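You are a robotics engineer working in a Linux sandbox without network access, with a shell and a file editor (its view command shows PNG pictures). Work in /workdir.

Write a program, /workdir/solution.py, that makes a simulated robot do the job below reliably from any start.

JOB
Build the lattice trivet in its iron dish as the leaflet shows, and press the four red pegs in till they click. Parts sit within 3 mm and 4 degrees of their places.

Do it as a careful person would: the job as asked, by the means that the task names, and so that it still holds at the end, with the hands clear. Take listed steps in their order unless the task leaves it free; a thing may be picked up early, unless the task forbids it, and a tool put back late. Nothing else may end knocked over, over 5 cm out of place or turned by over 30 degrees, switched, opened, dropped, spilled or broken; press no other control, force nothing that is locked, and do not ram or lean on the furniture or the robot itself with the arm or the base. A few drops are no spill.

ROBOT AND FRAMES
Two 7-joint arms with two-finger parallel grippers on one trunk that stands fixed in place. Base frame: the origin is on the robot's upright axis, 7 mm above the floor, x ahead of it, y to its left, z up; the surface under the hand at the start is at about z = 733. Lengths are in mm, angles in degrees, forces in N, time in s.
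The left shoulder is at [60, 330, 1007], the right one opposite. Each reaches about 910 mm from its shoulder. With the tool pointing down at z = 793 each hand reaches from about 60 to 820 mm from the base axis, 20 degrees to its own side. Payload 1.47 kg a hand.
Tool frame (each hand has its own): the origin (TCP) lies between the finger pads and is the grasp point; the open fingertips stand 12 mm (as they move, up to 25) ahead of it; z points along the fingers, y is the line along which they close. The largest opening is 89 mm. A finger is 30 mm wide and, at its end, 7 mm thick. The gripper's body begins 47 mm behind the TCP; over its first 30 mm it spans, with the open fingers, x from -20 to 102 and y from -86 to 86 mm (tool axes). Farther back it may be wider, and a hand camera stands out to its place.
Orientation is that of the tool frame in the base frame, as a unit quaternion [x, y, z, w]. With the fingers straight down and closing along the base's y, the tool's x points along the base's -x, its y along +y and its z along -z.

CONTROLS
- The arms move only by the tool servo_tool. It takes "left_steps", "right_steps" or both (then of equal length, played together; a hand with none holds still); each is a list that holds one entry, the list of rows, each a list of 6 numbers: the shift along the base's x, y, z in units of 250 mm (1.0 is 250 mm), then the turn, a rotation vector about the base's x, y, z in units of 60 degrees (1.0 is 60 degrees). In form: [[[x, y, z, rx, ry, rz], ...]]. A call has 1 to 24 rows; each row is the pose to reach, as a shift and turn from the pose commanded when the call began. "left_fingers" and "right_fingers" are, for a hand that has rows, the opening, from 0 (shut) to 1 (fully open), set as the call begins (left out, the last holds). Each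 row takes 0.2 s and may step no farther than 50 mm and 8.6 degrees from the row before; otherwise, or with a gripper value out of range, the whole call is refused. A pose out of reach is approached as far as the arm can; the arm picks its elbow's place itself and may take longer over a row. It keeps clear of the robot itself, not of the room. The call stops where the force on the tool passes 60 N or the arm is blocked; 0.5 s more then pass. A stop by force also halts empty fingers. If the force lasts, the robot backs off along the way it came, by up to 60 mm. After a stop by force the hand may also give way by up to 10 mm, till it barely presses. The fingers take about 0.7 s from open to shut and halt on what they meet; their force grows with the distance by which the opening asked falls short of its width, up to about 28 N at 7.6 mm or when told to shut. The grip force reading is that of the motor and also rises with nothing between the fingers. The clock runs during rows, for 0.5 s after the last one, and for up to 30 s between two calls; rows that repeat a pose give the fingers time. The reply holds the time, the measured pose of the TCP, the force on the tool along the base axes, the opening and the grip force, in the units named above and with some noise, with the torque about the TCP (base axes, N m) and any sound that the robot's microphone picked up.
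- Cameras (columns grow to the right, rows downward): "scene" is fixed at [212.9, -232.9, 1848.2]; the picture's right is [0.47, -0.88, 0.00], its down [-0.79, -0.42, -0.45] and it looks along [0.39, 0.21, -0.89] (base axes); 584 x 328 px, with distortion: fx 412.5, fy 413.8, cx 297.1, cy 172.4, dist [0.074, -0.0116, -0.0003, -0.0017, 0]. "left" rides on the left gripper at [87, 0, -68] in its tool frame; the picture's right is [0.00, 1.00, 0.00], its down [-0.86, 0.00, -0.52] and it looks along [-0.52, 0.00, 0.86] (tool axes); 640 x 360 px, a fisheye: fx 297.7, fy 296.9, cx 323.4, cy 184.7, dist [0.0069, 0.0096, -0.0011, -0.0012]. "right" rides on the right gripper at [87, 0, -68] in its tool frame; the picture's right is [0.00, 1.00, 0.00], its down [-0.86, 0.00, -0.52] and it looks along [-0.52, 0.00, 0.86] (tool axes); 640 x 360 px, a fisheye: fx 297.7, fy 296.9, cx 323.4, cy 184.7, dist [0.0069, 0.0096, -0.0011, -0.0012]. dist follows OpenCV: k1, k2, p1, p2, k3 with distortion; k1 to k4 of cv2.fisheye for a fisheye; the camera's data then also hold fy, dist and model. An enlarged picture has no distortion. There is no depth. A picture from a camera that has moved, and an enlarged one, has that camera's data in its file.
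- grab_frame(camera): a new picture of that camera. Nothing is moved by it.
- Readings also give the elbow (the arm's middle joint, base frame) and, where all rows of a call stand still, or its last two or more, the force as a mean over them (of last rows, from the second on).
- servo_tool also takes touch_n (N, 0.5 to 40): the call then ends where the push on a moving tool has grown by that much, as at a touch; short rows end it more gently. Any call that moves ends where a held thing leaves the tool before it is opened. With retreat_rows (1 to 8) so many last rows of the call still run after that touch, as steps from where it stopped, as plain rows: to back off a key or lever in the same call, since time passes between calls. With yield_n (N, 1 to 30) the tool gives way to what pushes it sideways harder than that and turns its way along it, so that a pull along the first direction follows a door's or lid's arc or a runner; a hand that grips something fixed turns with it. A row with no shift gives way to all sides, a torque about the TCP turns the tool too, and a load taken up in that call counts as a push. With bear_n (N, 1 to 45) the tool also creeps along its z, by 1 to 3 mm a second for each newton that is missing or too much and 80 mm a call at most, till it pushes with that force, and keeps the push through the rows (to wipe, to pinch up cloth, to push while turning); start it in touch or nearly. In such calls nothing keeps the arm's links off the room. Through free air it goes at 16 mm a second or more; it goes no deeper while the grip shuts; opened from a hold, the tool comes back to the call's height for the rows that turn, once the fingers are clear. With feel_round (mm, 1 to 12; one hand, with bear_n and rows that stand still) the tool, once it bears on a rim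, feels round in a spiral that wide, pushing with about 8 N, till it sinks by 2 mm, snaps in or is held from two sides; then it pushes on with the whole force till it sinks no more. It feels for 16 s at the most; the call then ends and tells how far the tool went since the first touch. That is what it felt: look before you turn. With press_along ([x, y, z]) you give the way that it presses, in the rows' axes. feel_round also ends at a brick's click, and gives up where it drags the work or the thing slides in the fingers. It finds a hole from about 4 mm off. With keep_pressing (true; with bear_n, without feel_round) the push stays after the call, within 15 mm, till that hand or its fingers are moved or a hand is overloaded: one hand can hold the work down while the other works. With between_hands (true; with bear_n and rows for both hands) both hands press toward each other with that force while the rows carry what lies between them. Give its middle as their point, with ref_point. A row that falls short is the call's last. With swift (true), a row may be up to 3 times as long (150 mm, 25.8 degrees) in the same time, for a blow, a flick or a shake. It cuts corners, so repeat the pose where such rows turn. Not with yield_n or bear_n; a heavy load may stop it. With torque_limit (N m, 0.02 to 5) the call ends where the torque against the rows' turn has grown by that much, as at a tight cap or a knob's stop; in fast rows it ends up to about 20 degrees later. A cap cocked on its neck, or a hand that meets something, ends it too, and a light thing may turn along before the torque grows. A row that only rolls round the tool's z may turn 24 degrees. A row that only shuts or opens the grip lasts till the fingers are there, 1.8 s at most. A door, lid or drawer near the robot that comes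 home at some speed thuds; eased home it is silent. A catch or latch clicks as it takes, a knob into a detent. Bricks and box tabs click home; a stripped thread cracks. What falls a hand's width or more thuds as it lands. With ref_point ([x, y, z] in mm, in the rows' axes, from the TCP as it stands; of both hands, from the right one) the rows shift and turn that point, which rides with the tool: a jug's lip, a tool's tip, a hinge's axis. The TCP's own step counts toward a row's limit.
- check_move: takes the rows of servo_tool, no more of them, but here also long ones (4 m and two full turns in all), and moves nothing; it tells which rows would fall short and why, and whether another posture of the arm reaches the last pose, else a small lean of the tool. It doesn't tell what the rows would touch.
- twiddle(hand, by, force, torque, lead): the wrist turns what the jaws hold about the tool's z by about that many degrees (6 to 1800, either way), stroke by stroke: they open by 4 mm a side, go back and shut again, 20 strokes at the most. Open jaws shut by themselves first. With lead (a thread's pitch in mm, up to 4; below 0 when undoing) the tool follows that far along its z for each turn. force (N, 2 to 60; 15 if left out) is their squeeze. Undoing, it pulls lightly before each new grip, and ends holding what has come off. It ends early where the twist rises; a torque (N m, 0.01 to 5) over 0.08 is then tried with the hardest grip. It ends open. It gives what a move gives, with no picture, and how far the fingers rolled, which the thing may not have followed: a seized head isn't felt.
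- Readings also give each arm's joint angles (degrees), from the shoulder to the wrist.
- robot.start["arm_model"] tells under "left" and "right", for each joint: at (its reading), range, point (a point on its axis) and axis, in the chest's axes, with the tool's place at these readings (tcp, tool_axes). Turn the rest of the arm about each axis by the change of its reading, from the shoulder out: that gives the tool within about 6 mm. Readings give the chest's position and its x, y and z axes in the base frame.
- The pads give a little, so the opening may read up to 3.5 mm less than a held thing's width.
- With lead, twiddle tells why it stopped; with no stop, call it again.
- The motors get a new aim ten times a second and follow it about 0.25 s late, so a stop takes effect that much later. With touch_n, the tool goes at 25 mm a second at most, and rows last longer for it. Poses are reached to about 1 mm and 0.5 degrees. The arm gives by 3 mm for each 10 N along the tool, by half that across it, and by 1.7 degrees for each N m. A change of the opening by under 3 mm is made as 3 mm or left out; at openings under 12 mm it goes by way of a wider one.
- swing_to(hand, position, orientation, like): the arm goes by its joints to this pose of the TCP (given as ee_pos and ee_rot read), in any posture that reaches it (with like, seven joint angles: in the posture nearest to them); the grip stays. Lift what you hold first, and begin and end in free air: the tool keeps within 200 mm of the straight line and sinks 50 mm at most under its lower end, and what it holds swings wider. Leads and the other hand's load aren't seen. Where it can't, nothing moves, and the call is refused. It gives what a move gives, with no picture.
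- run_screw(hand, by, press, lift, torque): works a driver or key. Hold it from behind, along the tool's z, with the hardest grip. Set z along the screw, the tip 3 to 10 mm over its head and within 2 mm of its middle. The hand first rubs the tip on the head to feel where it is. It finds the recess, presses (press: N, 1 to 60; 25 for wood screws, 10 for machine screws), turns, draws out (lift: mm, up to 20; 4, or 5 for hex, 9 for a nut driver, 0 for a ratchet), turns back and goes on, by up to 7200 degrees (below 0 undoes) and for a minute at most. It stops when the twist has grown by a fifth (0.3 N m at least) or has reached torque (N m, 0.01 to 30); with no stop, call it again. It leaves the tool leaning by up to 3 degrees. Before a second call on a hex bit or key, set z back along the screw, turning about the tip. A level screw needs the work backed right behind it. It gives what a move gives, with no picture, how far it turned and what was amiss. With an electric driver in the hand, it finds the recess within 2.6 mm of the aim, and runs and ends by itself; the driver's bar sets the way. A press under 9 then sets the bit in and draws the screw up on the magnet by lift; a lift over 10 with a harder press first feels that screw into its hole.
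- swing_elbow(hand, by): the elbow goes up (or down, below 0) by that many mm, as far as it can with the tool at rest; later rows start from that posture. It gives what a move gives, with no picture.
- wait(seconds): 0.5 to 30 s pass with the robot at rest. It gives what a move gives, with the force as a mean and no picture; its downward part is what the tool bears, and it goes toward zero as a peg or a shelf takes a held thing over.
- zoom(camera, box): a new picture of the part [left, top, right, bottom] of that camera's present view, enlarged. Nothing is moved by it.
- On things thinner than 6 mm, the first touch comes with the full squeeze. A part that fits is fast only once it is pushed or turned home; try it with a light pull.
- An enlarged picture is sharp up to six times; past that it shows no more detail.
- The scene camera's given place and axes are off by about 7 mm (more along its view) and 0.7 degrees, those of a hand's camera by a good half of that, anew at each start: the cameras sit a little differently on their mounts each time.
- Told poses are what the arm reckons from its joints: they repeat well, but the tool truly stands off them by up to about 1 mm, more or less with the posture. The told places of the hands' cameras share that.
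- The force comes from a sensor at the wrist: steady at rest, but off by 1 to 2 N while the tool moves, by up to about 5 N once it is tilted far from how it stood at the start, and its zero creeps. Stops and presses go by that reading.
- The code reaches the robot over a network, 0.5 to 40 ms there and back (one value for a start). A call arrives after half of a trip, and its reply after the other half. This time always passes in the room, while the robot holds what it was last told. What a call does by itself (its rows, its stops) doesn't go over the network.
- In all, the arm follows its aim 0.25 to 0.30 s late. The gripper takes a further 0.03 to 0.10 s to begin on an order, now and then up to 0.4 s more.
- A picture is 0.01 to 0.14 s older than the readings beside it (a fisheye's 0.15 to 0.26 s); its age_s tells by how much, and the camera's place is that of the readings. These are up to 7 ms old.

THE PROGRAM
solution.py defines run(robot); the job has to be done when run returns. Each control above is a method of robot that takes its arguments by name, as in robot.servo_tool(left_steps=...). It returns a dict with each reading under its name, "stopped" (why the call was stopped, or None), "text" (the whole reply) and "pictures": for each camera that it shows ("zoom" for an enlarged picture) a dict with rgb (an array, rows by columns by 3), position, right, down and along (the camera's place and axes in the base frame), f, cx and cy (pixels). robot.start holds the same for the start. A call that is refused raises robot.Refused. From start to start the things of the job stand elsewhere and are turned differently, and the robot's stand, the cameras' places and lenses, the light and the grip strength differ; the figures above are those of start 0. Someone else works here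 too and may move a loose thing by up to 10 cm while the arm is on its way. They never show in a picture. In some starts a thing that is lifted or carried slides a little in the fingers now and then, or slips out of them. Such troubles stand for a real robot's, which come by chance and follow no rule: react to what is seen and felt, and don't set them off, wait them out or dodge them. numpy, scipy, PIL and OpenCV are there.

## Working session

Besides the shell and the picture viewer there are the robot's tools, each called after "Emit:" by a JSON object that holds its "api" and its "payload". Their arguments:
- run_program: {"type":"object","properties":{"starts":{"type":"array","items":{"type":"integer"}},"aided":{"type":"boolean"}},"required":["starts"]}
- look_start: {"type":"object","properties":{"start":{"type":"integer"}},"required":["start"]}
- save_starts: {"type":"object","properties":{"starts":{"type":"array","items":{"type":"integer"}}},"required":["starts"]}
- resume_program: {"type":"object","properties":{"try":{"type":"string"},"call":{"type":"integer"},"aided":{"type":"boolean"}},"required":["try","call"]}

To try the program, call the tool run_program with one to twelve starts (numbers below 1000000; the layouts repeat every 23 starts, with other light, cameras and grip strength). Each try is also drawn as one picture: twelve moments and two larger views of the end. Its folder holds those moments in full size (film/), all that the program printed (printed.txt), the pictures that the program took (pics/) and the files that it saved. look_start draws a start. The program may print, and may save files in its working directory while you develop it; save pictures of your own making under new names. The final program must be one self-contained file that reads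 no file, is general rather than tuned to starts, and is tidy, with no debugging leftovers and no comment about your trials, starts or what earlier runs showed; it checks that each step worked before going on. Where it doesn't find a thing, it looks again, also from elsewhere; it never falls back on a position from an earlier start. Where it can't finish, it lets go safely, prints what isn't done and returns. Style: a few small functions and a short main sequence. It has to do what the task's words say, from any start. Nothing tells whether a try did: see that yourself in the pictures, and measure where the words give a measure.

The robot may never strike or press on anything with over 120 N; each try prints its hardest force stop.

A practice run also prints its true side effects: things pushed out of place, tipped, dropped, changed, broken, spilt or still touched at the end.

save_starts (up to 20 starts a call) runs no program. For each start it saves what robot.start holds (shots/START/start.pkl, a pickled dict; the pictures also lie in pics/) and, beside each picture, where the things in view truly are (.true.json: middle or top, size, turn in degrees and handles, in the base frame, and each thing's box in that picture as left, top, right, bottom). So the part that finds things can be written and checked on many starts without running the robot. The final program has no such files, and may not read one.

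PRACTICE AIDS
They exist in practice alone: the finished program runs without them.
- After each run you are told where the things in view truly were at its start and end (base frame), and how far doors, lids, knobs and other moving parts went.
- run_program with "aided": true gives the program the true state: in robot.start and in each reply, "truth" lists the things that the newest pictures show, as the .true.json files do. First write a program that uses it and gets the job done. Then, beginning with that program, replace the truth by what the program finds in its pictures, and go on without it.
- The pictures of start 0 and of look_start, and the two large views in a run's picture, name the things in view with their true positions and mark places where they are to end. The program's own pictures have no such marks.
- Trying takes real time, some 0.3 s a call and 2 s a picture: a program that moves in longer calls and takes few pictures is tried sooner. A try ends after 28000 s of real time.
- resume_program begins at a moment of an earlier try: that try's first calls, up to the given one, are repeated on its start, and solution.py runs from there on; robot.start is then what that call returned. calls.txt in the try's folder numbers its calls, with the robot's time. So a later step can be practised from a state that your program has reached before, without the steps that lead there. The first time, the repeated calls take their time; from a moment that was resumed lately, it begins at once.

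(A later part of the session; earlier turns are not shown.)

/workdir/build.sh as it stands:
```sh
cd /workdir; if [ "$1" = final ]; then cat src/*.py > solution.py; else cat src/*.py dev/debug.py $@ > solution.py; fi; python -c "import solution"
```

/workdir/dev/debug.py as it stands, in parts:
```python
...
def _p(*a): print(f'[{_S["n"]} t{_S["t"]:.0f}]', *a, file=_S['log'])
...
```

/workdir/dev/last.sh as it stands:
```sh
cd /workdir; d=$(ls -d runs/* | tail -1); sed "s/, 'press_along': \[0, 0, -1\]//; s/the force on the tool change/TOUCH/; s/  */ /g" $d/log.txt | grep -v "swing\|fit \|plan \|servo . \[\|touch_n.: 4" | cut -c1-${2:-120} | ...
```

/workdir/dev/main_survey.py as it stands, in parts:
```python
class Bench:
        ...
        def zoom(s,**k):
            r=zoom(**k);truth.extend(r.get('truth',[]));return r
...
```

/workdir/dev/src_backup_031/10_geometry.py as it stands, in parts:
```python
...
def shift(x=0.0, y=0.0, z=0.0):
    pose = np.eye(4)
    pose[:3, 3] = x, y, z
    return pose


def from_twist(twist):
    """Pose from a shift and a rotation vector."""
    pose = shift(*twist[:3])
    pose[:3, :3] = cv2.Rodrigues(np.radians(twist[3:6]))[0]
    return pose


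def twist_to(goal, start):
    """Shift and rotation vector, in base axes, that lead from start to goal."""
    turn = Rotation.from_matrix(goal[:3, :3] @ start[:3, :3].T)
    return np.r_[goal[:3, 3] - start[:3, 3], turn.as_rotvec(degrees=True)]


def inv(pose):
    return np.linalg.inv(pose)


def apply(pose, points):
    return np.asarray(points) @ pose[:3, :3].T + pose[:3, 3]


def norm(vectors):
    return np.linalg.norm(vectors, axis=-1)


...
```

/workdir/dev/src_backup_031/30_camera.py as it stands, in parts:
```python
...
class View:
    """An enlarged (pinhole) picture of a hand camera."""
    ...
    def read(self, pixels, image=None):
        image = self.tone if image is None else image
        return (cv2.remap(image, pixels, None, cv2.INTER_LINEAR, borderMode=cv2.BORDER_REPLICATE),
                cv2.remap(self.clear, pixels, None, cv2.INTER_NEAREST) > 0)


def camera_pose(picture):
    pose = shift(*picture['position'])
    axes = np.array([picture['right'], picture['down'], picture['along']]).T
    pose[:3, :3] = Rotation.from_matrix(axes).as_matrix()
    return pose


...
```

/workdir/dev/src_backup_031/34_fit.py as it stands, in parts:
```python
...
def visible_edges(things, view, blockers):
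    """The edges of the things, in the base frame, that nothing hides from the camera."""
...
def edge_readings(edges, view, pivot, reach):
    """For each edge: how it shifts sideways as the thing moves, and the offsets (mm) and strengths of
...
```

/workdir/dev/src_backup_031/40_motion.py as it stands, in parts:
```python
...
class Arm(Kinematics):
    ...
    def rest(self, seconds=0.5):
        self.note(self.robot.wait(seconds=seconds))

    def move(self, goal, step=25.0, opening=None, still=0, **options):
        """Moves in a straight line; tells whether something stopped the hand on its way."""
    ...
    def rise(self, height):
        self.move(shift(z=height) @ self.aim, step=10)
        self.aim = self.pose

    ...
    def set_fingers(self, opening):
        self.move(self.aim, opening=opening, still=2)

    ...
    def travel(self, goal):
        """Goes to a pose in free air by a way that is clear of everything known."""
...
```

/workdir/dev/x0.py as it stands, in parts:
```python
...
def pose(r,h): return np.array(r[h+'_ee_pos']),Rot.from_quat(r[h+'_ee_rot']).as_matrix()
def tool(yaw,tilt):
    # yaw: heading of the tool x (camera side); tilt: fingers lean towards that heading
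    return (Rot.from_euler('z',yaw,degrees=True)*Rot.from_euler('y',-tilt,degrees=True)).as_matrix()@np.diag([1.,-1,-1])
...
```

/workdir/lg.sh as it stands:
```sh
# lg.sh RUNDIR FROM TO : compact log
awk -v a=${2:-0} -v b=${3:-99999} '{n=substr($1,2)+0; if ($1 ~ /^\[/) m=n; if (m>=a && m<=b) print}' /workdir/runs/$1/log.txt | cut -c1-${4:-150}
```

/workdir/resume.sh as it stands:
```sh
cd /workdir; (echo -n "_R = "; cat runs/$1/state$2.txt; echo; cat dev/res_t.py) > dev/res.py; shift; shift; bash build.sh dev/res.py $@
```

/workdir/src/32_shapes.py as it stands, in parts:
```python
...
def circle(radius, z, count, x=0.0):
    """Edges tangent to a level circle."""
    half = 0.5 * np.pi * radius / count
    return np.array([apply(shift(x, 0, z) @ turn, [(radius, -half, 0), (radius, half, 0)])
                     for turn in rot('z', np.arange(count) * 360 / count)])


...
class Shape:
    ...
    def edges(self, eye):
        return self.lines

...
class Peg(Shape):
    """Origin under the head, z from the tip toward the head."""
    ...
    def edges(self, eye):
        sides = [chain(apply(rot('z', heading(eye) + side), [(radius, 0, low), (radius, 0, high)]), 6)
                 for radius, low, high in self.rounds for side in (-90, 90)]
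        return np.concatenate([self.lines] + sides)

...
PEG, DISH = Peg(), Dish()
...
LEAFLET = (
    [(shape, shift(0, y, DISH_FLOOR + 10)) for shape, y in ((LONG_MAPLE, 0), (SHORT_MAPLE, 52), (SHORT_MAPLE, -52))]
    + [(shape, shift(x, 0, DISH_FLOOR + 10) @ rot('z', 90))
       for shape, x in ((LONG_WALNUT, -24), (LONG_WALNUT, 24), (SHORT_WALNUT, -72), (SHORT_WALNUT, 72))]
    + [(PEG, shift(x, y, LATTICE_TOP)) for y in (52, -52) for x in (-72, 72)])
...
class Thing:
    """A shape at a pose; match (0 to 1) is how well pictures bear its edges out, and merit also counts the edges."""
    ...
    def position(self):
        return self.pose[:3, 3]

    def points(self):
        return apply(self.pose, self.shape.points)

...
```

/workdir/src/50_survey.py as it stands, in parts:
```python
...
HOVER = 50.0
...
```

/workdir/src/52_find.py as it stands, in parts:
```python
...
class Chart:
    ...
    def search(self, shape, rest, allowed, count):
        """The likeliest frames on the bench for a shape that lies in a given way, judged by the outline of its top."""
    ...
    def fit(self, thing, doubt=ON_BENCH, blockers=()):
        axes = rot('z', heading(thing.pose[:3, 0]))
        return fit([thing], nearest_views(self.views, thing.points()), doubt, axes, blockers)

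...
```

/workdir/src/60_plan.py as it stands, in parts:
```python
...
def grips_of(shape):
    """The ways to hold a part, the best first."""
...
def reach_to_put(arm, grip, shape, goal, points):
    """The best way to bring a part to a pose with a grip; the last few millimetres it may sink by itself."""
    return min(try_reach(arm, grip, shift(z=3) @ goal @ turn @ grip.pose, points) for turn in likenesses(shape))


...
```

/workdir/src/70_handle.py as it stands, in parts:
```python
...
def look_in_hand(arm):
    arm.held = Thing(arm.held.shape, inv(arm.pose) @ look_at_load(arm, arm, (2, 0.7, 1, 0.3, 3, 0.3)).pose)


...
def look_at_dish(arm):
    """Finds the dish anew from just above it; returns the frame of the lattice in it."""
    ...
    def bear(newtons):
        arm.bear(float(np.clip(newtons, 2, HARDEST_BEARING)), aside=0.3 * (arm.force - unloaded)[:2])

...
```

View /workdir/pics/v.png

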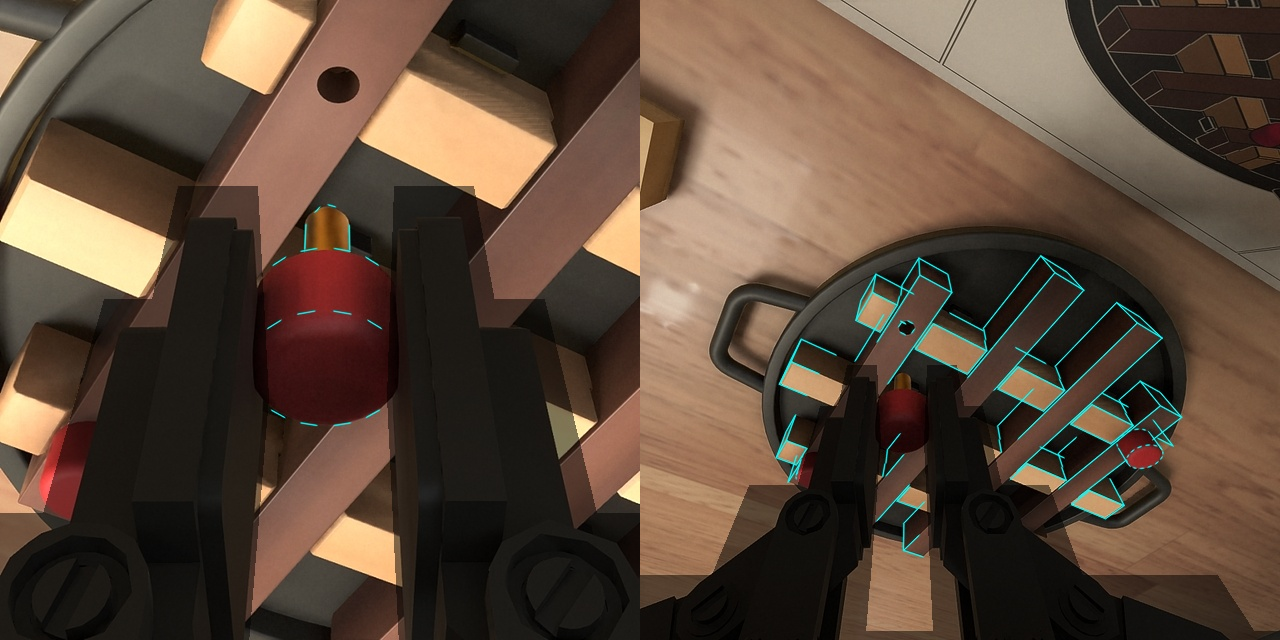

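```bash
cd /workdir && cat dev/res_t.py && cat > dev/x6.py <<'E'
def _tp(arm, tag):
    T = arm.robot.zoom(camera=arm.name, box=[200, 80, 440, 320])['truth']
    o = min((o for o in T if o['name'].endswith('red peg')), key=lambda o: norm(arm.pose[:3, 3] - o['centre']))
    _p('TRUE', tag, {k: o[k] for k in o if k not in ('name', 'box', 'handles')})
def put_in_place(arm, step):
    bench, (shape, place) = arm.bench, LEAFLET[step]
    reach = reach_to_put(arm, arm.grip, shape, bench.dish.pose @ place, bench.points())
    place = inv(bench.dish.pose) @ shift(z=-3) @ reach.tool @ inv(arm.grip.pose)
    arm.travel(shift(z=HOVER) @ reach.tool)
    for trial in range(4):
        look_in_hand(arm)
        seat = look_at_dish(arm) @ place @ inv(arm.held.pose)
        _p('SEAT', trial, seat[:3, 3], seat[:3, 2])
        arm.move(shift(z=26) @ seat, touch_n=4)
        arm.move(shift(z=-4) @ seat, step=1, touch_n=2)
        _tp(arm, 'touch')
        for f in (4, 4, 8, 8, 12) if trial < 3 else (4, 4):
            try: arm.bear(f, yield_n=1)
            except arm.robot.Refused: arm.bear(f, aside=0.3 * arm.force[:2])
        _tp(arm, 'pushed')
        arm.bear(2)
        if trial == 3:
            arm.set_fingers(22); _tp(arm, 'loose'); arm.rest(2); _tp(arm, 'loose'); arm.set_fingers(0)
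        arm.rise(seat[2, 3] + HOVER - arm.aim[2, 3])
    raise SystemError('stop')
E
bash resume.sh 030_start53 712 dev/x6.py
```

```text
_SH = {x.name: x for x in (LONG_MAPLE, SHORT_MAPLE, LONG_WALNUT, SHORT_WALNUT, PEG, DISH, BLOCK)}
def _th(t): return Thing(_SH[t[0]], np.array(t[1]), t[2])
_B = Bench.__init__; _A = Arm.__init__
def _b(s):
    _B(s); s.z, s.z_doubt, s.wall, s.built = _R['z'], 0.3, np.array(_R['wall']), _R['built']
    s.pressed = _R.get('pressed', set(s.built)); s.fixtures = cKDTree(np.array(_R['fix'], float)); s.dish = _th(_R['dish']); s.loose = [_th(t) for t in _R['loose']]
def _a(s, robot, name, bench):
    d = _R['arms'][name == 'right']; st = robot.start
    st.setdefault('arm_model', {})[name] = dict(point=[np.array(d['sh']) - st['chest position']])
    st['pictures'][name] = dict(d['lens'], rgb=np.zeros((360, 640, 3)), position=[0, 0, 0], right=[1, 0, 0], down=[0, 1, 0], along=[0, 0, 1])
    _A(s, robot, name, bench); s.mount, s.mount_error = np.array(d['mount']), np.array(d['err'])
Bench.__init__, Arm.__init__ = _b, _a
_sv = survey
def survey(*a, **k):
    if _S.get('skipped'): return _sv(*a, **k)
    _S['skipped'] = 1
```

Emit:
{"api": "resume_program", "payload": {"try": "030_start53", "call": 712, "aided": true}}

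```text
start 53: the program ran to its end; ended at 1899 s after 359 calls; force stops 0; side effects: none; picture: runs/033_start53/film.png
truly, at the start (base frame, mm): short maple slat middle [461.0, 195.0, 747.0], turned -105.0 degrees; long maple slat middle [624.0, 177.0, 747.0], turned -92.0 degrees; short maple slat middle [545.0, 322.0, 747.0], turned 173.0 degrees; short walnut slat middle [434.0, -390.0, 747.0], turned 77.0 degrees; long walnut slat middle [531.0, -420.0, 747.0], turned -72.0 degrees; long walnut slat middle [715.0, -447.0, 747.0], turned 119.0 degrees; short walnut slat middle [399.0, -211.0, 747.0], turned 29.0 degrees; red peg middle [737.0, 178.0, 751.0], turned -163.0 degrees; red peg middle [530.0, 64.0, 751.0], turned -121.0 degrees; red peg middle [374.0, 1.0, 751.0], turned -11.0 degrees; red peg middle [518.0, 166.0, 751.0], turned -153.0 degrees; setting wheel middle [528.0, 410.0, 742.0], turned -92.0 degrees; mill crank middle [594.0, 425.0, 753.0], turned -92.0 degrees; thumb nut middle [527.0, 467.0, 743.0], turned -92.0 degrees; peg block middle [693.0, 175.0, 748.0], turned -92.0 degrees; bean hopper middle [706.0, 405.0, 768.0], turned -92.0 degrees
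truly, at the end (base frame, mm): short maple slat middle [677.0, -115.0, 754.0], turned -91.0 degrees; long maple slat middle [625.0, -113.0, 754.0], turned -91.0 degrees; short maple slat middle [573.0, -111.0, 754.0], turned 89.0 degrees; short walnut slat middle [626.0, -41.0, 754.0], turned 178.0 degrees; long walnut slat middle [624.0, -137.0, 754.0], turned 178.0 degrees; long walnut slat middle [625.0, -89.0, 754.0], turned -2.0 degrees; short walnut slat middle [623.0, -185.0, 754.0], turned -2.0 degrees; red peg middle [660.0, -71.0, 758.0], turned 57.0 degrees; red peg middle [575.0, -39.0, 763.0], turned 29.0 degrees; red peg middle [675.0, -187.0, 761.0], turned -81.0 degrees; red peg middle [571.0, -183.0, 761.0], turned 60.0 degrees; thumb nut middle [527.0, 467.0, 743.0], turned -92.0 degrees; thumb nut middle [529.0, 523.0, 743.0], turned -92.0 degrees; thumb nut middle [531.0, 579.0, 743.0], turned -92.0 degrees; setting wheel middle [528.0, 410.0, 742.0], turned -92.0 degrees; burr spindle middle [597.0, 536.0, 802.0], turned -92.0 degrees
Not done: red peg.
```

```bash
cd /workdir && d=$(ls -d runs/* | tail -1); bash lg.sh ${d#runs/} 30 200 190 | sed "s/, 'press_along': \[0, 0, -1\]//; s/the force on the tool change/T/; s/     servo//"
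```

```text
[31 t1350]   fit 5 look_at_load red peg 1 m=0.67 [-1.1 -0.1  1.5  0.1 -1.1 -0. ] err [-0.4 -1.3 -2.  -0.6]
[33 t1351]   fit 6 look_at_dish dish 11 m=0.68 [ 0.  -0.4 -0.6  0.2 -0.1 -0.1] err [ 0.2 -0.8  0.   0.3]
[33 t1351]   fit 7 look_at_dish long maple slat 10 m=0.79 [ 0. -0. -0. -0.  0. -0.] err [ 0.2 -0.8 -0.5  0.2]
[33 t1351] SEAT 0 [679.43 -43.4  791.12] [ 0.01  0.01 -1.  ]
[34 t1353] r {'touch_n': 4} [680.1 -43.5 817.6] F [ 0.8  0.2 -0.3] w 17.6  
[35 t1356] r {'touch_n': 2} [679.9 -43.1 806.1] F [ 0.9 -0.1 -0.4] w 17.6  T
[36 t1356] TRUE touch {'centre': [679.0, -42.0, 776.0], 'size': [18.0, 18.0, 30.0], 'yaw': 119.0, 'tilt': 2, 'foot_top_z': [761.0, 791.0]}
[37 t1358] r {'bear_n': 4, 'yield_n': 1} [680.1 -43.  804. ] F [ 0.9 -0.4  3.8] w 17.6  
[38 t1361] r {'bear_n': 4, 'yield_n': 1} [680.1 -43.  804. ] F [ 0.8 -0.4  3.9] w 17.6  
[39 t1363] r {'bear_n': 8, 'yield_n': 1} [680.1 -43.1 803.2] F [0.7 0.3 8.1] w 17.6  
[40 t1366] r {'bear_n': 8, 'yield_n': 1} [680.1 -43.1 803.1] F [0.7 0.2 8. ] w 17.6  
[41 t1368] r {'bear_n': 12, 'yield_n': 1} [679.7 -43.8 802. ] F [ 0.3 -0.3 11.4] w 17.6  
[42 t1368] TRUE pushed {'centre': [679.0, -43.0, 772.0], 'size': [18.0, 18.0, 30.0], 'yaw': 119.0, 'tilt': 1, 'foot_top_z': [757.0, 787.0]}
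[43 t1370] r {'bear_n': 2} [678.5 -44.6 803.1] F [3.6 0.7 2.1] w 17.6  
[44 t1372] r  [677.  -44.6 839.5] F [ 0.7 -0.4 -0.8] w 17.6  
[46 t1373]   fit 8 look_at_load red peg 1 m=0.72 [-1.2  0.1  0.9  0.   2.1 -0. ] err [-1.3 -2.4 -2.  -1.7]
[48 t1374]   fit 9 look_at_dish dish 11 m=0.66 [-0.1 -0.3  0.2  0.1 -0.   0. ] err [ 0.1 -1.2  0.2  0.3]
[48 t1374]   fit 10 look_at_dish long maple slat 10 m=0.73 [ 0. -0. -0. -0. -0.  0.] err [ 0.1 -1.2 -0.3  0.3]
[48 t1374] SEAT 1 [681.18 -42.47 792.52] [-0.02 -0.01 -1.  ]
[49 t1376] r {'touch_n': 4} [680.8 -42.7 818. ] F [ 0.6 -0.1 -0.6] w 17.6  
[50 t1379] r {'touch_n': 2} [680.8 -42.6 807.4] F [ 0.8 -0.2 -0.4] w 17.6  T
[51 t1379] TRUE touch {'centre': [680.0, -42.0, 777.0], 'size': [18.0, 18.0, 30.0], 'yaw': 120.0, 'tilt': 3, 'foot_top_z': [762.0, 793.0]}
[52 t1381] r {'bear_n': 4, 'yield_n': 1} [680.1 -43.6 804.1] F [ 0.3 -0.3  3.1] w 17.6  
[53 t1384] r {'bear_n': 4, 'yield_n': 1} [680.6 -43.3 803.8] F [-0.9 -0.8  5.2] w 17.6  
[54 t1386] r {'bear_n': 8, 'yield_n': 1} [680.6 -43.4 803.3] F [0.5 0.1 6.8] w 17.6  
[55 t1388] r {'bear_n': 8, 'yield_n': 1} [680.6 -43.4 803.2] F [0.1 0.  7.9] w 17.6  
[56 t1391] r {'bear_n': 12, 'yield_n': 1} [679.5 -43.9 802. ] F [-0.1 -0.5 11.7] w 17.6  
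[57 t1391] TRUE pushed {'centre': [679.0, -43.0, 772.0], 'size': [18.0, 18.0, 30.0], 'yaw': 120.0, 'tilt': 3, 'foot_top_z': [757.0, 787.0]}
[58 t1393] r {'bear_n': 2} [678.4 -44.3 803.3] F [2.5 0.2 2.6] w 17.6  
[59 t1395] r  [676.5 -44.9 841.1] F [ 0.2  0.  -0.3] w 17.6  
[61 t1396]   fit 11 look_at_load red peg 1 m=0.79 [-0.3 -0.4  0.3  0.   0.7 -0. ] err [-2.  -2.3 -3.1 -1.7]
[63 t1397]   fit 12 look_at_dish dish 11 m=0.57 [ 0.1  0.1  0.2  0.1 -0.1 -0.1] err [ 0.2 -1.1  0.2  0.2]
[63 t1397]   fit 13 look_at_dish long maple slat 10 m=0.56 [ 0. -0. -0. -0. -0. -0.] err [ 0.2 -1.1 -0.3  0.2]
[63 t1397] SEAT 2 [682.22 -42.08 793.32] [-0.03 -0.02 -1.  ]
[64 t1399] r {'touch_n': 4} [682.2 -42.1 818.7] F [ 0.8 -0.2 -0.4] w 17.6  
[65 t1402] r {'touch_n': 2} [683.  -42.  808.3] F [ 0.5 -0.5 -0.1] w 17.6  T
[66 t1402] TRUE touch {'centre': [682.0, -42.0, 778.0], 'size': [18.0, 18.0, 30.0], 'yaw': 120.0, 'tilt': 2, 'foot_top_z': [763.0, 794.0]}
[67 t1404] r {'bear_n': 4, 'yield_n': 1} [683.1 -41.8 808.3] F [-0.1 -1.2  4.5] w 17.6  
[68 t1407] r {'bear_n': 4, 'yield_n': 1} [683.2 -41.7 808.3] F [ 0.5 -0.8  3.3] w 17.6  
[69 t1409] r {'bear_n': 8, 'yield_n': 1} [683.2 -41.8 808.3] F [ 0.1 -0.4  7.4] w 17.6  
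[70 t1411] r {'bear_n': 8, 'yield_n': 1} [683.4 -41.8 808.2] F [-0.4 -0.6  8.7] w 17.6  
[71 t1414] r {'bear_n': 12, 'yield_n': 1} [683.4 -41.7 808.2] F [-0.4 -0.9 12. ] w 17.6  
[72 t1414] TRUE pushed {'centre': [682.0, -41.0, 778.0], 'size': [18.0, 18.0, 30.0], 'yaw': 120.0, 'tilt': 3, 'foot_top_z': [763.0, 794.0]}
[73 t1416] r {'bear_n': 2} [681.2 -43.  808.3] F [2.5 0.7 2.2] w 17.6  
[74 t1418] r  [679.9 -43.3 841.6] F [ 0.6 -0.1 -0.4] w 17.6  
[76 t1419]   fit 14 look_at_load red peg 1 m=0.78 [-0.2 -0.2 -0.3  0.1  0.1 -0. ] err [-1.4 -2.  -2.7 -1.7]
[78 t1420]   fit 15 look_at_dish dish 11 m=0.63 [-0.1 -0.2  0.4  0.2 -0.1  0.1] err [ 0.1 -1.3  0.4  0.3]
[78 t1420]   fit 16 look_at_dish long maple slat 10 m=0.68 [-0.   0.1 -0.  -0.  -0.   0. ] err [-0.  -1.4 -0.1 -0.7]
[78 t1420] SEAT 3 [682.27 -42.29 793.84] [-0.03 -0.02 -1.  ]
[79 t1422] r {'touch_n': 4} [682.7 -41.7 819. ] F [ 0.3  0.1 -0.6] w 17.6  
[80 t1425] r {'touch_n': 2} [682.9 -42.3 808.3] F [0.8 0.1 0.1] w 17.6  T
[81 t1425] TRUE touch {'centre': [681.0, -42.0, 778.0], 'size': [18.0, 18.0, 30.0], 'yaw': 120.0, 'tilt': 2, 'foot_top_z': [763.0, 794.0]}
[82 t1427] r {'bear_n': 4, 'yield_n': 1} [683.  -42.2 808.3] F [ 0.6 -0.5  3.5] w 17.6  
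[83 t1430] r {'bear_n': 4, 'yield_n': 1} [683.  -42.1 808.3] F [ 0.6 -0.5  3.5] w 17.6  
[84 t1430] TRUE pushed {'centre': [682.0, -41.0, 778.0], 'size': [18.0, 18.0, 30.0], 'yaw': 120.0, 'tilt': 2, 'foot_top_z': [763.0, 794.0]}
[85 t1432] r {'bear_n': 2} [682.7 -42.1 808.2] F [ 0.5 -0.5  3.4] w 17.6  
[86 t1434] r {'right_fingers': 22} [682.  -42.1 806.6] F [ 0.5 -0.1 -0.1] w 22.4  
[87 t1434] TRUE loose {'centre': [660.0, -71.0, 758.0], 'size': [18.0, 18.0, 30.0], 'yaw': 57.0, 'tilt': 119, 'foot_top_z': [740.0, 776.0]}
[89 t1436] TRUE loose {'centre': [660.0, -71.0, 758.0], 'size': [18.0, 18.0, 30.0], 'yaw': 57.0, 'tilt': 119, 'foot_top_z': [740.0, 776.0]}
[90 t1438] r {'right_fingers': 0} [682.  -42.1 806.7] F [ 0.6 -0.1  0. ] w 0.0  
[90 t1438] TROUBLE the red peg slipped out of the right hand
Setback: the red peg slipped out of the right hand.
[90 t1438] >> free_hands []
[93 t1442] r  [681.9 -42.3 856.9] F [ 0.5 -0.1 -0.3] w 0.0  
[94 t1444]     swing r  [ 379.9 -379.4  966. ] F [ 0.8 -0.2 -0.2] w 0.0 [ -8 -29  -1 144   0  65  -9] 
[94 t1444] >> survey []
[95 t1445] r {'right_fingers': 0} [ 380.  -378.9  966.5] F [ 0.7 -0.1  0.2] w 0.0  
[96 t1446]     swing r  [ 411.8 -397.  1047.7] F [ 0.9  0.1 -0.4] w 0.0 [-11 -44   0 149   0  50   0] 
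[99 t1450]     swing r  [ 386.2 -365.2 1047.4] F [0.8 0.6 0.4] w 0.0 [-44 -36  16 137  34  81 -99] 
[102 t1456]     swing r  [ 441.8 -193.1 1048.4] F [ 0.5 -0.8 -1. ] w 0.0 [ 23 -13   9 119 -23  78 105] 
[105 t1462]     swing r  [ 471.1 -117.9 1047.7] F [0.7 0.6 0.3] w 0.0 [ 19  -6  -3 114  26  73 -95] 
[108 t1465]     swing r  [ 585.5  -89.6 1047.7] F [ 0.8  0.3 -0.1] w 0.0 [ 20   1   4 111   0  43   0] 
[111 t1468]     swing r  [ 741.4  -69.4 1048. ] F [0.8 0.3 0. ] w 0.0 [ 25  36  -2  63 -10  59  27] 
[114 t1471]     swing r  [ 741.  -243.8 1048.4] F [0.9 0.1 0.1] w 0.0 [ 6 23  1 82  0 50  0] 
[117 t1474]     swing r  [ 601.1 -278.5 1048. ] F [0.9 0.6 0.1] w 0.0 [ 13   1 -16 108  24  59 -67] 
[120 t1478]     swing r  [ 600.9 -366.5 1047.8] F [ 0.4 -0.5 -1.1] w 0.0 [ 17   1 -13 108 -24  58  67] 
[123 t1481]     swing r  [ 741.6 -401.  1047.5] F [ 0.6 -0.1 -0.2] w 0.0 [-3 23 -4 83  2 50 -1] 
[126 t1484]     swing r  [ 380.3 -378.5  966.6] F [ 0.5 -0.2  0.1] w 0.0 [ -7 -29  -1 144  -1  64  -8] 
[127 t1486] l {'left_fingers': 0} [379.8 494.8 966.8] F [-0.4 -0.2  0.1] w 0.0  
[128 t1487]     swing l  [ 410.4  381.5 1049.3] F [-0.6 -0.2  0.1] w 0.0 [ -9 -45   1 149   0  50   0] 
[131 t1491]     swing l  [ 382.8  264.5 1049.4] F [-0.7 -0.2  0.2] w 0.0 [ 13 -35  12 138 -19  72  84] 
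[134 t1496]     swing l  [ 463.7  275.  1049.8] F [-0.8 -0.1  0.8] w 0.0 [   3  -12   -8  119   23   79 -105] 
[137 t1502]     swing l  [ 419.9   29.8 1049.7] F [-0.1 -0.3 -0.1] w 0.0 [ 50  -5   2 112 -26  73  95] 
[140 t1506]     swing l  [ 584.8   81.3 1049.3] F [-0.5 -0.3  0.3] w 0.0 [ 37   2 -12 111   0  43  -1] 
[143 t1508]     swing l  [ 751.1   91.4 1049.1] F [-1.  -0.5  0.7] w 0.0 [ 16  36   1  61  10  60 -27] 
[146 t1511]     swing l  [ 740.   231.3 1049.9] F [-0.6 -0.3 -0.3] w 0.0 [10 23 -2 82  1 50 -1] 
[149 t1514]     swing l  [ 588.5  195.7 1049.7] F [-0.6  0.3 -0.2] w 0.0 [  8   2  13 108 -25  59  67] 
[152 t1518]     swing l  [ 590.2  421.1 1049.6] F [-0.7 -0.2  0. ] w 0.0 [-12   0  -5 109  24  58 -67] 
[155 t1522]     swing l  [ 740.5  384.6 1049.3] F [-1.1  0.1 -0.1] w 0.0 [-3 22 -2 83  1 50  0] 
[157 t1523] stock z 736.48 wall -556.0 -2.0 built [0, 1, 2, 3, 4, 5, 6, 7, 8, 9] 18s
[157 t1523]       dish [ 625. -114.  737.] 88 [-0. -0.  1.] m=0.60 [-0.1 -0.6  0.8  0.3]
[157 t1523]       peg block [694. 174. 747.] 88 [ 0. -0.  1.] m=0.59 [ 0.8 -0.8 -0.6  0.2]
[157 t1523]       red peg [659. -70. 758.] -58 [-0.9  0.1 -0.5] m=0.67 [ 1.5 -1.   1.4 64.5]
[157 t1523] >> fetch [10]
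[157 t1523]   plan plan_direct left inf 1.2s 
[157 t1523]   plan plan_direct right inf 1.8s 
[157 t1523]   plan plan_giving left inf 0.3s 
[157 t1523]   plan plan_giving right inf 0.5s 
[157 t1523]   plan plan_taking left inf 0.5s 
[157 t1523]   plan plan_taking right inf 0.9s 
[157 t1523]   plan plan_direct left inf 1.1s 
[157 t1523]   plan plan_direct right inf 1.8s 
[157 t1523]   plan plan_giving left inf 0.2s 
[157 t1523]   plan plan_giving right inf 0.5s 
[157 t1523]   plan plan_taking left inf 0.5s 
[157 t1523]   plan plan_taking right inf 0.9s 
[157 t1523]   plan plan_direct left inf 1.2s 
[157 t1523]   plan plan_direct right inf 1.8s 
[157 t1523]   plan plan_giving left inf 0.3s 
[157 t1523]   plan plan_giving right inf 0.5s 
[157 t1523]   plan plan_taking left inf 0.5s 
[157 t1523]   plan plan_taking right inf 0.9s 
[157 t1523] TROUBLE no hand can bring a red peg to its place
Setback: no hand can bring a red peg to its place.
[157 t1523] >> free_hands []
[159 t1556]     swing l  [379.1 495.2 966. ] F [-0.5  0.2  0. ] w 0.0 [-27 -21  -1 138   0  63 -27] 
[160 t1556] >> survey []
[161 t1558] r {'right_fingers': 0} [ 380.3 -378.4  966.6] F [ 0.6 -0.1  0.3] w 0.0  
[162 t1559]     swing r  [ 351.5 -394.8 1047.8] F [ 0.4  0.2 -0.6] w 0.0 [-12 -59   0 156  -1  58   1] 
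[165 t1563]     swing r  [ 327.  -365.1 1048.2] F [0.7 0.4 0.3] w 0.0 [-36 -46   4 144  28  85 -98] 
[168 t1569]     swing r  [ 379.6 -193.4 1047.2] F [ 0.2 -0.8 -0.5] w 0.0 [ 20 -24  16 129 -19  79 104] 
[171 t1574]     swing r  [ 414.7 -116.6 1047.7] F [0.7 0.6 1. ] w 0.0 [ 20 -14  -2 122  26  74 -97] 
[174 t1578]     swing r  [ 526.4  -91.5 1047.5] F [0.8 0.2 0.3] w 0.0 [ 25  -9   2 122   0  42   0] 
[177 t1581]     swing r  [ 681.   -70.5 1048.5] F [0.3 0.2 0.3] w 0.0 [ 28  22  -3  84 -11  52  29] 
[180 t1583]     swing r  [ 681.6 -244.7 1048. ] F [0.6 0.2 0.1] w 0.0 [ 5 11  3 99  0 45  0] 
[183 t1586]     swing r  [ 541.2 -277.8 1048.2] F [1.  0.7 0.3] w 0.0 [ -1 -10  -1 120  25  58 -68] 
[186 t1591]     swing r  [ 541.8 -367.3 1048.5] F [ 0.4 -0.7 -0.6] w 0.0 [ -2 -10   6 120 -23  58  68] 
[189 t1594]     swing r  [ 681.6 -400.3 1047.4] F [ 0.3  0.3 -0.3] w 0.0 [ -2  10  -5 100   1  45  -1] 
[192 t1597]     swing r  [ 379.9 -378.6  966.7] F [ 0.5  0.2 -0.1] w 0.0 [ -8 -29  -1 144   0  64  -8] 
[193 t1598] l {'left_fingers': 0} [379.8 494.8 966.1] F [-0.6 -0.4  0.3] w 0.0  
[194 t1600]     swing l  [ 350.4  379.8 1049.4] F [-0.1 -0.3  0.2] w 0.0 [-10 -60   1 156   0  59   0] 
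[197 t1603]     swing l  [ 321.9  265.4 1049.5] F [-0.5 -0.2 -0.2] w 0.0 [ 17 -48  13 145 -16  78  84] 
[200 t1608]     swing l  [ 405.6  274.5 1049.1] F [-0.6 -0.1 -0.1] w 0.0 [   7  -23  -12  128   20   80 -105] 
```

```bash
cd /workdir && ls runs/033_start53/pics | head -20; python - <<'E'
import cv2,numpy as np,glob
f=sorted(glob.glob('runs/033_start53/pics/*zoom*.png'))[:6]
ims=[cv2.imread(x) for x in f]; print([i.shape for i in ims])
def c(i):
    h=i.shape[0]; return cv2.resize(i[h//4:3*h//4,h//4:3*h//4],(500,500),interpolation=cv2.INTER_CUBIC)
cv2.imwrite('pics/v.png',np.vstack([np.hstack([c(ims[0]),c(ims[2])]),np.hstack([c(ims[3]),c(ims[4])])]))
E
```

```text
1001_zoom.json
1001_zoom.png
1004_zoom.json
1004_zoom.png
1008_zoom.json
1008_zoom.png
1011_zoom.json
1011_zoom.png
1014_zoom.json
1014_zoom.png
1017_zoom.json
1017_zoom.png
1020_zoom.json
1020_zoom.png
1023_zoom.json
1023_zoom.png
1026_zoom.json
1026_zoom.png
1029_zoom.json
1029_zoom.png
[(640, 640, 3), (640, 640, 3), (640, 640, 3), (640, 640, 3), (640, 640, 3), (640, 640, 3)]
```

View /workdir/pics/v.png

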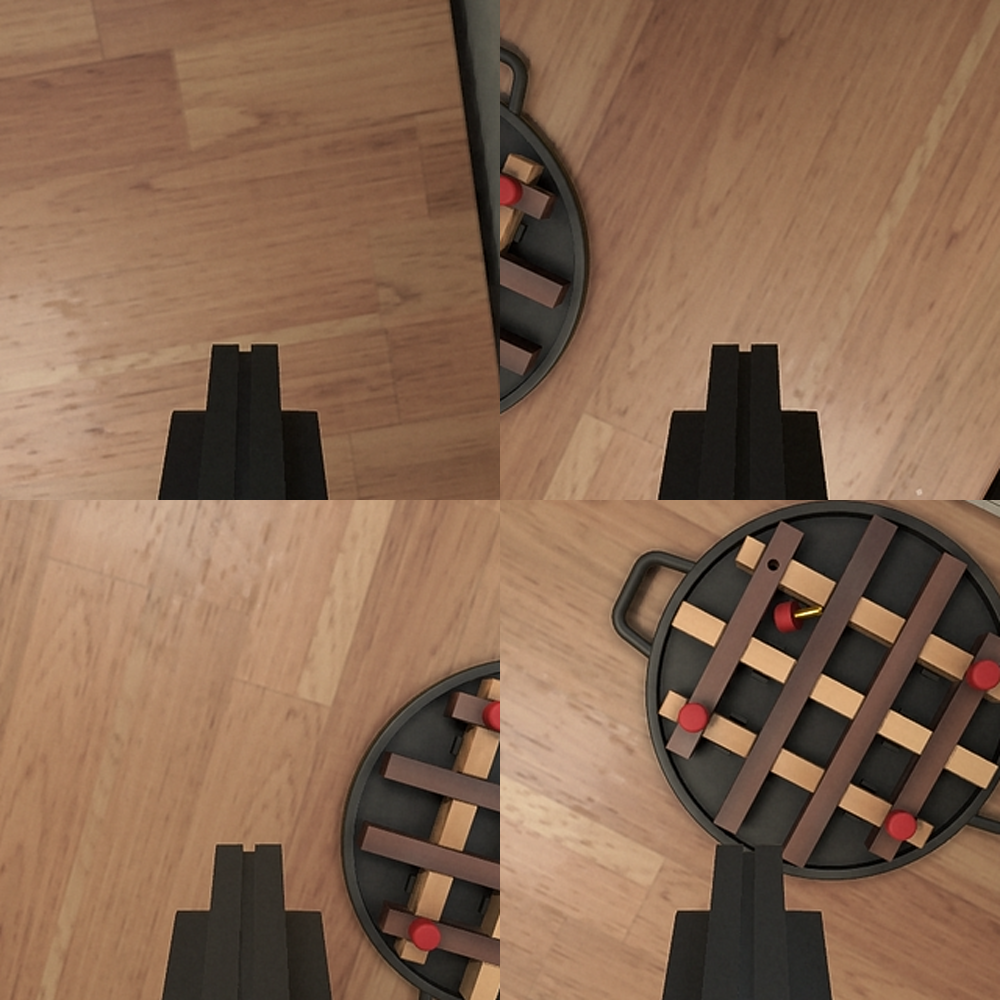

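```bash
cd /workdir && ls runs/033_start53/pics | grep -E "^7.*png" | tr '\n' ' '; python - <<'E'
import cv2,numpy as np,glob
f=sorted(glob.glob('runs/033_start53/pics/7*zoom*.png'))
ims=[cv2.imread(x) for x in f]
def c(i):
    h=i.shape[0]; return cv2.resize(i[h//5:4*h//5,h//5:4*h//5],(500,500),interpolation=cv2.INTER_CUBIC)
cv2.imwrite('pics/v.png',np.vstack([np.hstack([c(ims[0]),c(ims[2])]),np.hstack([c(ims[3]),c(ims[4])])]))
E
cat runs/033_start53/pics/716_zoom.json
```

```text
767_zoom.png 771_zoom.png 778_zoom.png 783_zoom.png 787_zoom.png 798_zoom.png cat: runs/033_start53/pics/716_zoom.json: No such file or directory
```

View /workdir/pics/v.png

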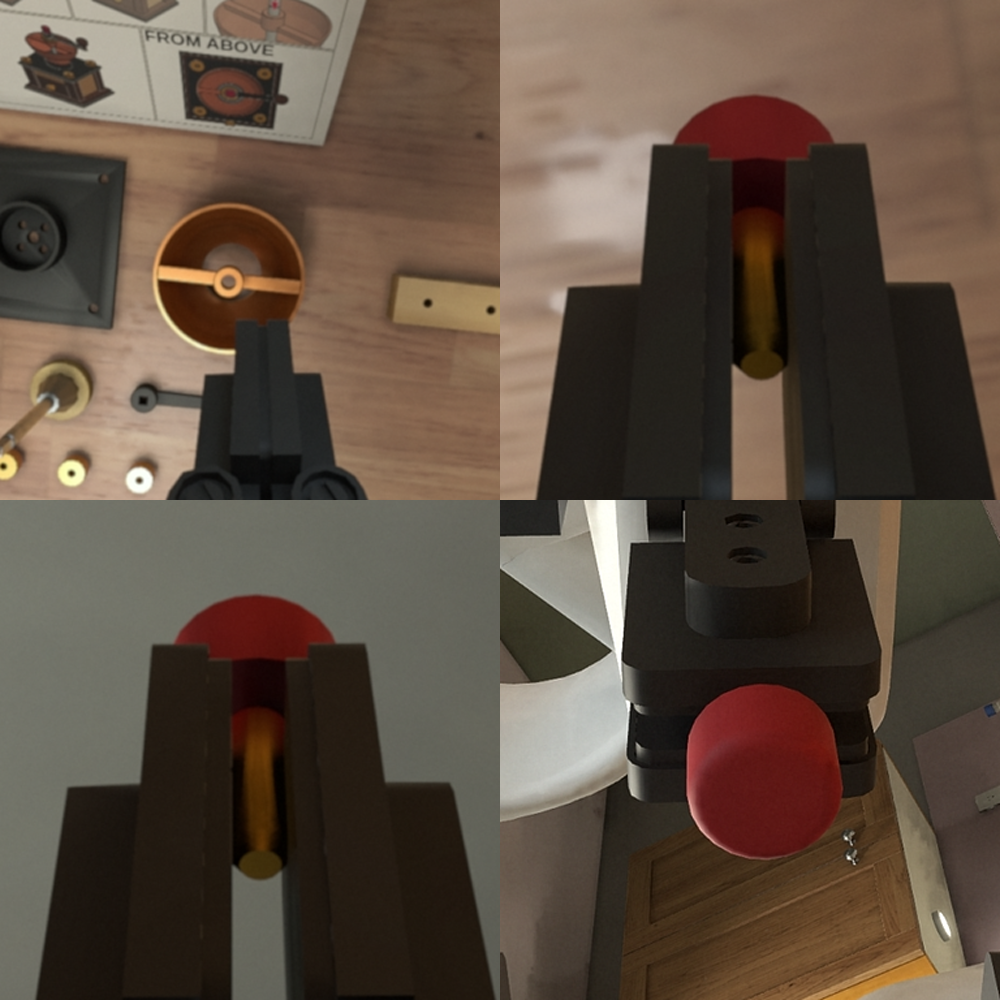

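```bash
cd /workdir && cat > dev/t_peg.py <<'E'
import glob,json,re,sys,pickle
exec(''.join(open(f).read() for f in sorted(glob.glob('/workdir/src/*.py'))))
np.set_printoptions(precision=2,suppress=True,linewidth=200)
def load(d):
    R=eval(open(sorted(glob.glob(d+'/state*.txt'),key=lambda f:int(re.findall(r'(\d+)\.txt',f)[0]))[-1]).read())
    fs=sorted(glob.glob(d+'/pics/*_zoom.json'),key=lambda f:int(f.split('/')[-1].split('_')[0]))
    J=[(f,json.load(open(f))) for f in fs]; J=[(f,j) for f,j in J if j['f']>900]
    L=[];w={};ctx=''
    for l in open(d+'/log.txt'):
        m=re.search(r'(?:servo|swing) ([lr]) .* w (\S+)',l)
        if m: w[m[1]]=float(m[2])
        m=re.search(r'>> (\w+)',l)
        if m: ctx=m[1]
        if 'peg_at' in l or 'look_at_load red' in l: L.append((l,dict(w),ctx))
    assert len(L)==len(J),(d,len(L),len(J))
    for (f,j),(l,w,ctx) in zip(J,L):
        yield R,f,j,l,w,ctx
if __name__=='__main__':
    for x in load('runs/030_start53'): print(x[2]); break
E
python dev/t_peg.py
```

```text
{'position': [602.5, 142.9, 894.0], 'right': [-0.2688, -0.9632, 0.0023], 'down': [-0.8238, 0.2311, 0.5175], 'along': [-0.499, 0.1372, -0.8557], 'f': 1084.4, 'cx': 325.4, 'cy': 347.2, 'age_s': 0.182}
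```

```bash
cd /workdir && cat > dev/t_peg.py <<'E'
import glob,json,re,sys,pickle
exec(''.join(open(f).read() for f in sorted(glob.glob('/workdir/src/*.py'))))
np.set_printoptions(precision=2,suppress=True,linewidth=200)
def load(d):
    S={int(re.findall(r'(\d+)\.txt',f)[0]):f for f in glob.glob(d+'/state*.txt')}
    fs=sorted(glob.glob(d+'/pics/*_zoom.json'),key=lambda f:int(f.split('/')[-1].split('_')[0]))
    J=[(f,json.load(open(f))) for f in fs]; J=[(f,j) for f,j in J if j['f']>900]
    L=[];w={};ctx=''
    for l in open(d+'/log.txt'):
        m=re.search(r'(?:servo|swing) ([lr]) .*\[([^\[]*)\] F .* w (\S+)',l)
        if m: w[m[1]]=(np.array(m[2].split(),float),float(m[3]))
        m=re.search(r'>> (\w+)',l)
        if m: ctx=m[1]
        if 'peg_at' in l or 'look_at_load red' in l: L.append((l,dict(w),ctx))
    if len(L)!=len(J): print('skip',d,len(L),len(J)); return
    for (f,j),(l,w,ctx) in zip(J,L):
        n=int(l[1:].split()[0]); R=eval(open(S[max(k for k in S if k<=n)]).read())
        h=min((0,1),key=lambda i:norm((camera_pose(j)@inv(np.array(R['arms'][i]['mount'])))[:3,3]-w['lr'[i]][0]))
        A=R['arms'][h]; v=View(dict(j,rgb=cv2.imread(f[:-4]+'png')[...,::-1].copy()),'lr'[h],np.array(A['mount']),np.array(A['err']),w['lr'[h]][1])
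        yield dict(v=v,l=l,ctx=ctx,z=R['z'],d=d,n=n)
def resid(t,v,groups):
    out=[]
    for g in groups:
        sh=Peg(); sh.lines=g if g is not None else np.zeros((0,2,3))
        if g is not None: sh.edges=lambda eye,g=g:g
        else: sh.edges=lambda eye:Peg.edges(sh,eye)[:4]
        e=visible_edges([Thing(sh,t.pose)],v,())
        if len(e)<2: out.append(np.nan); continue
        sl,pl,st,bl=edge_readings(e,v,t.position,2)
        k=(st*np.exp(-.5*(pl/1.0)**2)).argmax(1); p=pl[np.arange(len(e)),k]; s=st[np.arange(len(e)),k]
        loc=apply(inv(t.pose),e.mean(1)); rad=np.c_[loc[:,:2]/norm(loc[:,:2])[:,None],0*p]@t.pose[:3,:3].T
        dr=(sl[:,:3]*rad).sum(1)
        out.append((s*dr*p).sum()/(s*dr*dr).sum())
    return out
D=[x for d in sorted(glob.glob('runs/030_*')+glob.glob('runs/025_*')) for x in load(d)]
E
cat > dev/t_peg1.py <<'E'
exec(open('dev/t_peg.py').read())
G=[circle(9,0,28),circle(9,11,28),None,circle(1.8,-18.5,8)]
O=[]
for x in D:
    if 'peg_at' in x['l']:
        a=[np.array(s.split(),float) for s in re.findall(r'\[([^\[\]t]*)\]',x['l'])]
        if a[1][2]>-.9: continue
        t=fit([Thing(PEG,shift(*a[0][:2],x['z'])@PEG.rests[0])],[x['v']],(1,1,.01,.01,.01,1))
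        u=fit([t],[x['v']],(5,5,5,.01,.01,1)); u=fit([u],[x['v']],(3,3,3,.01,.01,1))
        O.append(resid(t,x['v'],G)+[u.position[2]-t.position[2]])
O=np.array(O); print(len(O),np.nanmedian(O,0),np.nanstd(O,0))
ims=[]
for x in D:
    if x['ctx']=='put_in_place' and len(ims)<8 and x['n']%2: ims.append(cv2.resize(x['v'].rgb[170:470,200:440],(300,375),interpolation=cv2.INTER_CUBIC))
cv2.imwrite('pics/v.png',np.vstack([np.hstack(ims[:4]),np.hstack(ims[4:8])])[...,::-1])
E
python dev/t_peg1.py
```

```text
skip runs/025_start46 5 23
skip runs/025_start47 6 27
skip runs/025_start48 5 26
skip runs/025_start49 8 36
skip runs/025_start51 5 23
skip runs/025_start53 7 30
26 [ 0.04 -0.25  0.09  0.01 -1.68] [0.03 0.08 0.04 0.11 0.61]
```

View /workdir/pics/v.png

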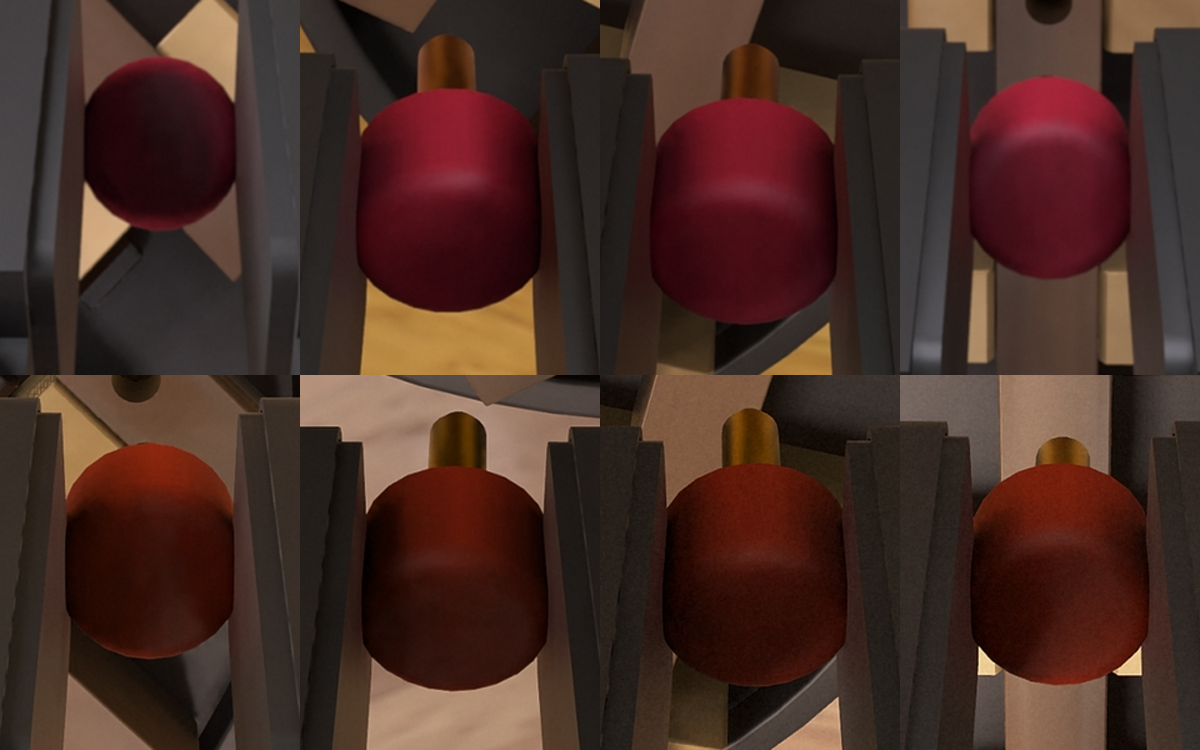

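```bash
cd /workdir && cat > dev/t_peg2.py <<'E'
exec(open('dev/t_peg.py').read())
H=[]
for x in D:
    if x['ctx']!='put_in_place': continue
    v=x['v']; tw,err=[np.array(s.split(),float) for s in re.findall(r'\[([^\[\]t]*)\]',x['l'])]
    best=None
    for g in grips_of(PEG):
        if g.width<10: continue
        p=v.tool@inv(g.pose); R=v.tool[:3,:3]
        q=shift(*p[:3,3])@from_twist(np.r_[R@tw[:3],R@tw[3:]])@shift(*-p[:3,3])@p
        m=fit([Thing(PEG,q)],[v],[.1]*6).match
        if best is None or m>best[0]: best=m,p,q
    m,p,q=best; H.append((x,p,apply(q,[0,0,-3.75])-err[:3]))
def model(c,r=9):
    P=Peg(); P.lines=np.concatenate([circle(9,0,14),circle(r,11-c,14),circle(1.8,-18.5,5)]); P.rounds=((r,0,11-c),(9,0,10),P.rounds[1]) if r<9 else ((9,0,11-c),P.rounds[1]); return P
for c in (0,.7,1,1.3,1.6):
  for doubt in ((2,.7,1,.3,3,.3),(5,1,5,.3,3,.3)):
    P=model(c); E=[]
    for x,p,tr in H:
        v=x['v']; t=fit([Thing(P,p)],[v],doubt,v.tool)
        E.append(np.r_[(apply(t.pose,[0,0,-3.75])-tr)@v.tool[:3,:3],twist_to(t.pose,p)[3:]@v.tool[:3,1],t.match])
    E=np.array(E); print(c,doubt[0],len(E),np.mean(E,0),np.std(E,0))
E=np.array([(apply(p,[0,0,-3.75])-tr)@x['v'].tool[:3,:3] for x,p,tr in H]); print('prior',E.mean(0),E.std(0))
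print([round(np.degrees(np.arcsin((inv(x['v'].tool)@p)[0,2]))) for x,p,tr in H])
E
python dev/t_peg2.py
```

```text
skip runs/025_start46 5 23
skip runs/025_start47 6 27
skip runs/025_start48 5 26
skip runs/025_start49 8 36
skip runs/025_start51 5 23
skip runs/025_start53 7 30
0 2 24 [-0.61  0.15  0.99 -0.55  0.73] [0.47 0.71 0.83 1.   0.05]
0 5 24 [-2.15  0.13  2.65 -0.61  0.81] [0.66 0.68 0.56 0.97 0.05]
0.7 2 24 [-0.3   0.14  0.42 -0.51  0.79] [0.49 0.7  0.57 0.94 0.03]
0.7 5 24 [-0.72  0.13  0.85 -0.52  0.81] [1.   0.69 0.9  1.17 0.06]
1 2 24 [-0.13  0.14  0.08 -0.61  0.77] [0.54 0.69 0.58 0.89 0.04]
1 5 24 [ 0.    0.13 -0.01 -0.34  0.8 ] [1.11 0.69 1.09 1.15 0.06]
1.3 2 24 [ 0.04  0.14 -0.26 -0.7   0.75] [0.54 0.71 0.6  0.93 0.06]
1.3 5 24 [ 0.61  0.13 -0.81 -0.46  0.79] [1.14 0.69 1.16 1.07 0.06]
1.6 2 24 [ 0.13  0.12 -0.51 -0.6   0.71] [0.57 0.72 0.68 0.98 0.08]
1.6 5 24 [ 1.18  0.13 -1.55 -0.48  0.77] [1.24 0.69 1.32 1.11 0.07]
prior [ 0.13 -0.16  0.18] [0.54 0.68 0.82]
[45, 0, 0, 20, 20, 0, 0, 10, 0, 0, 0, 0, 0, 0, 45, 0, 0, 0, 0, 20, 0, -10, 0, 0]
```

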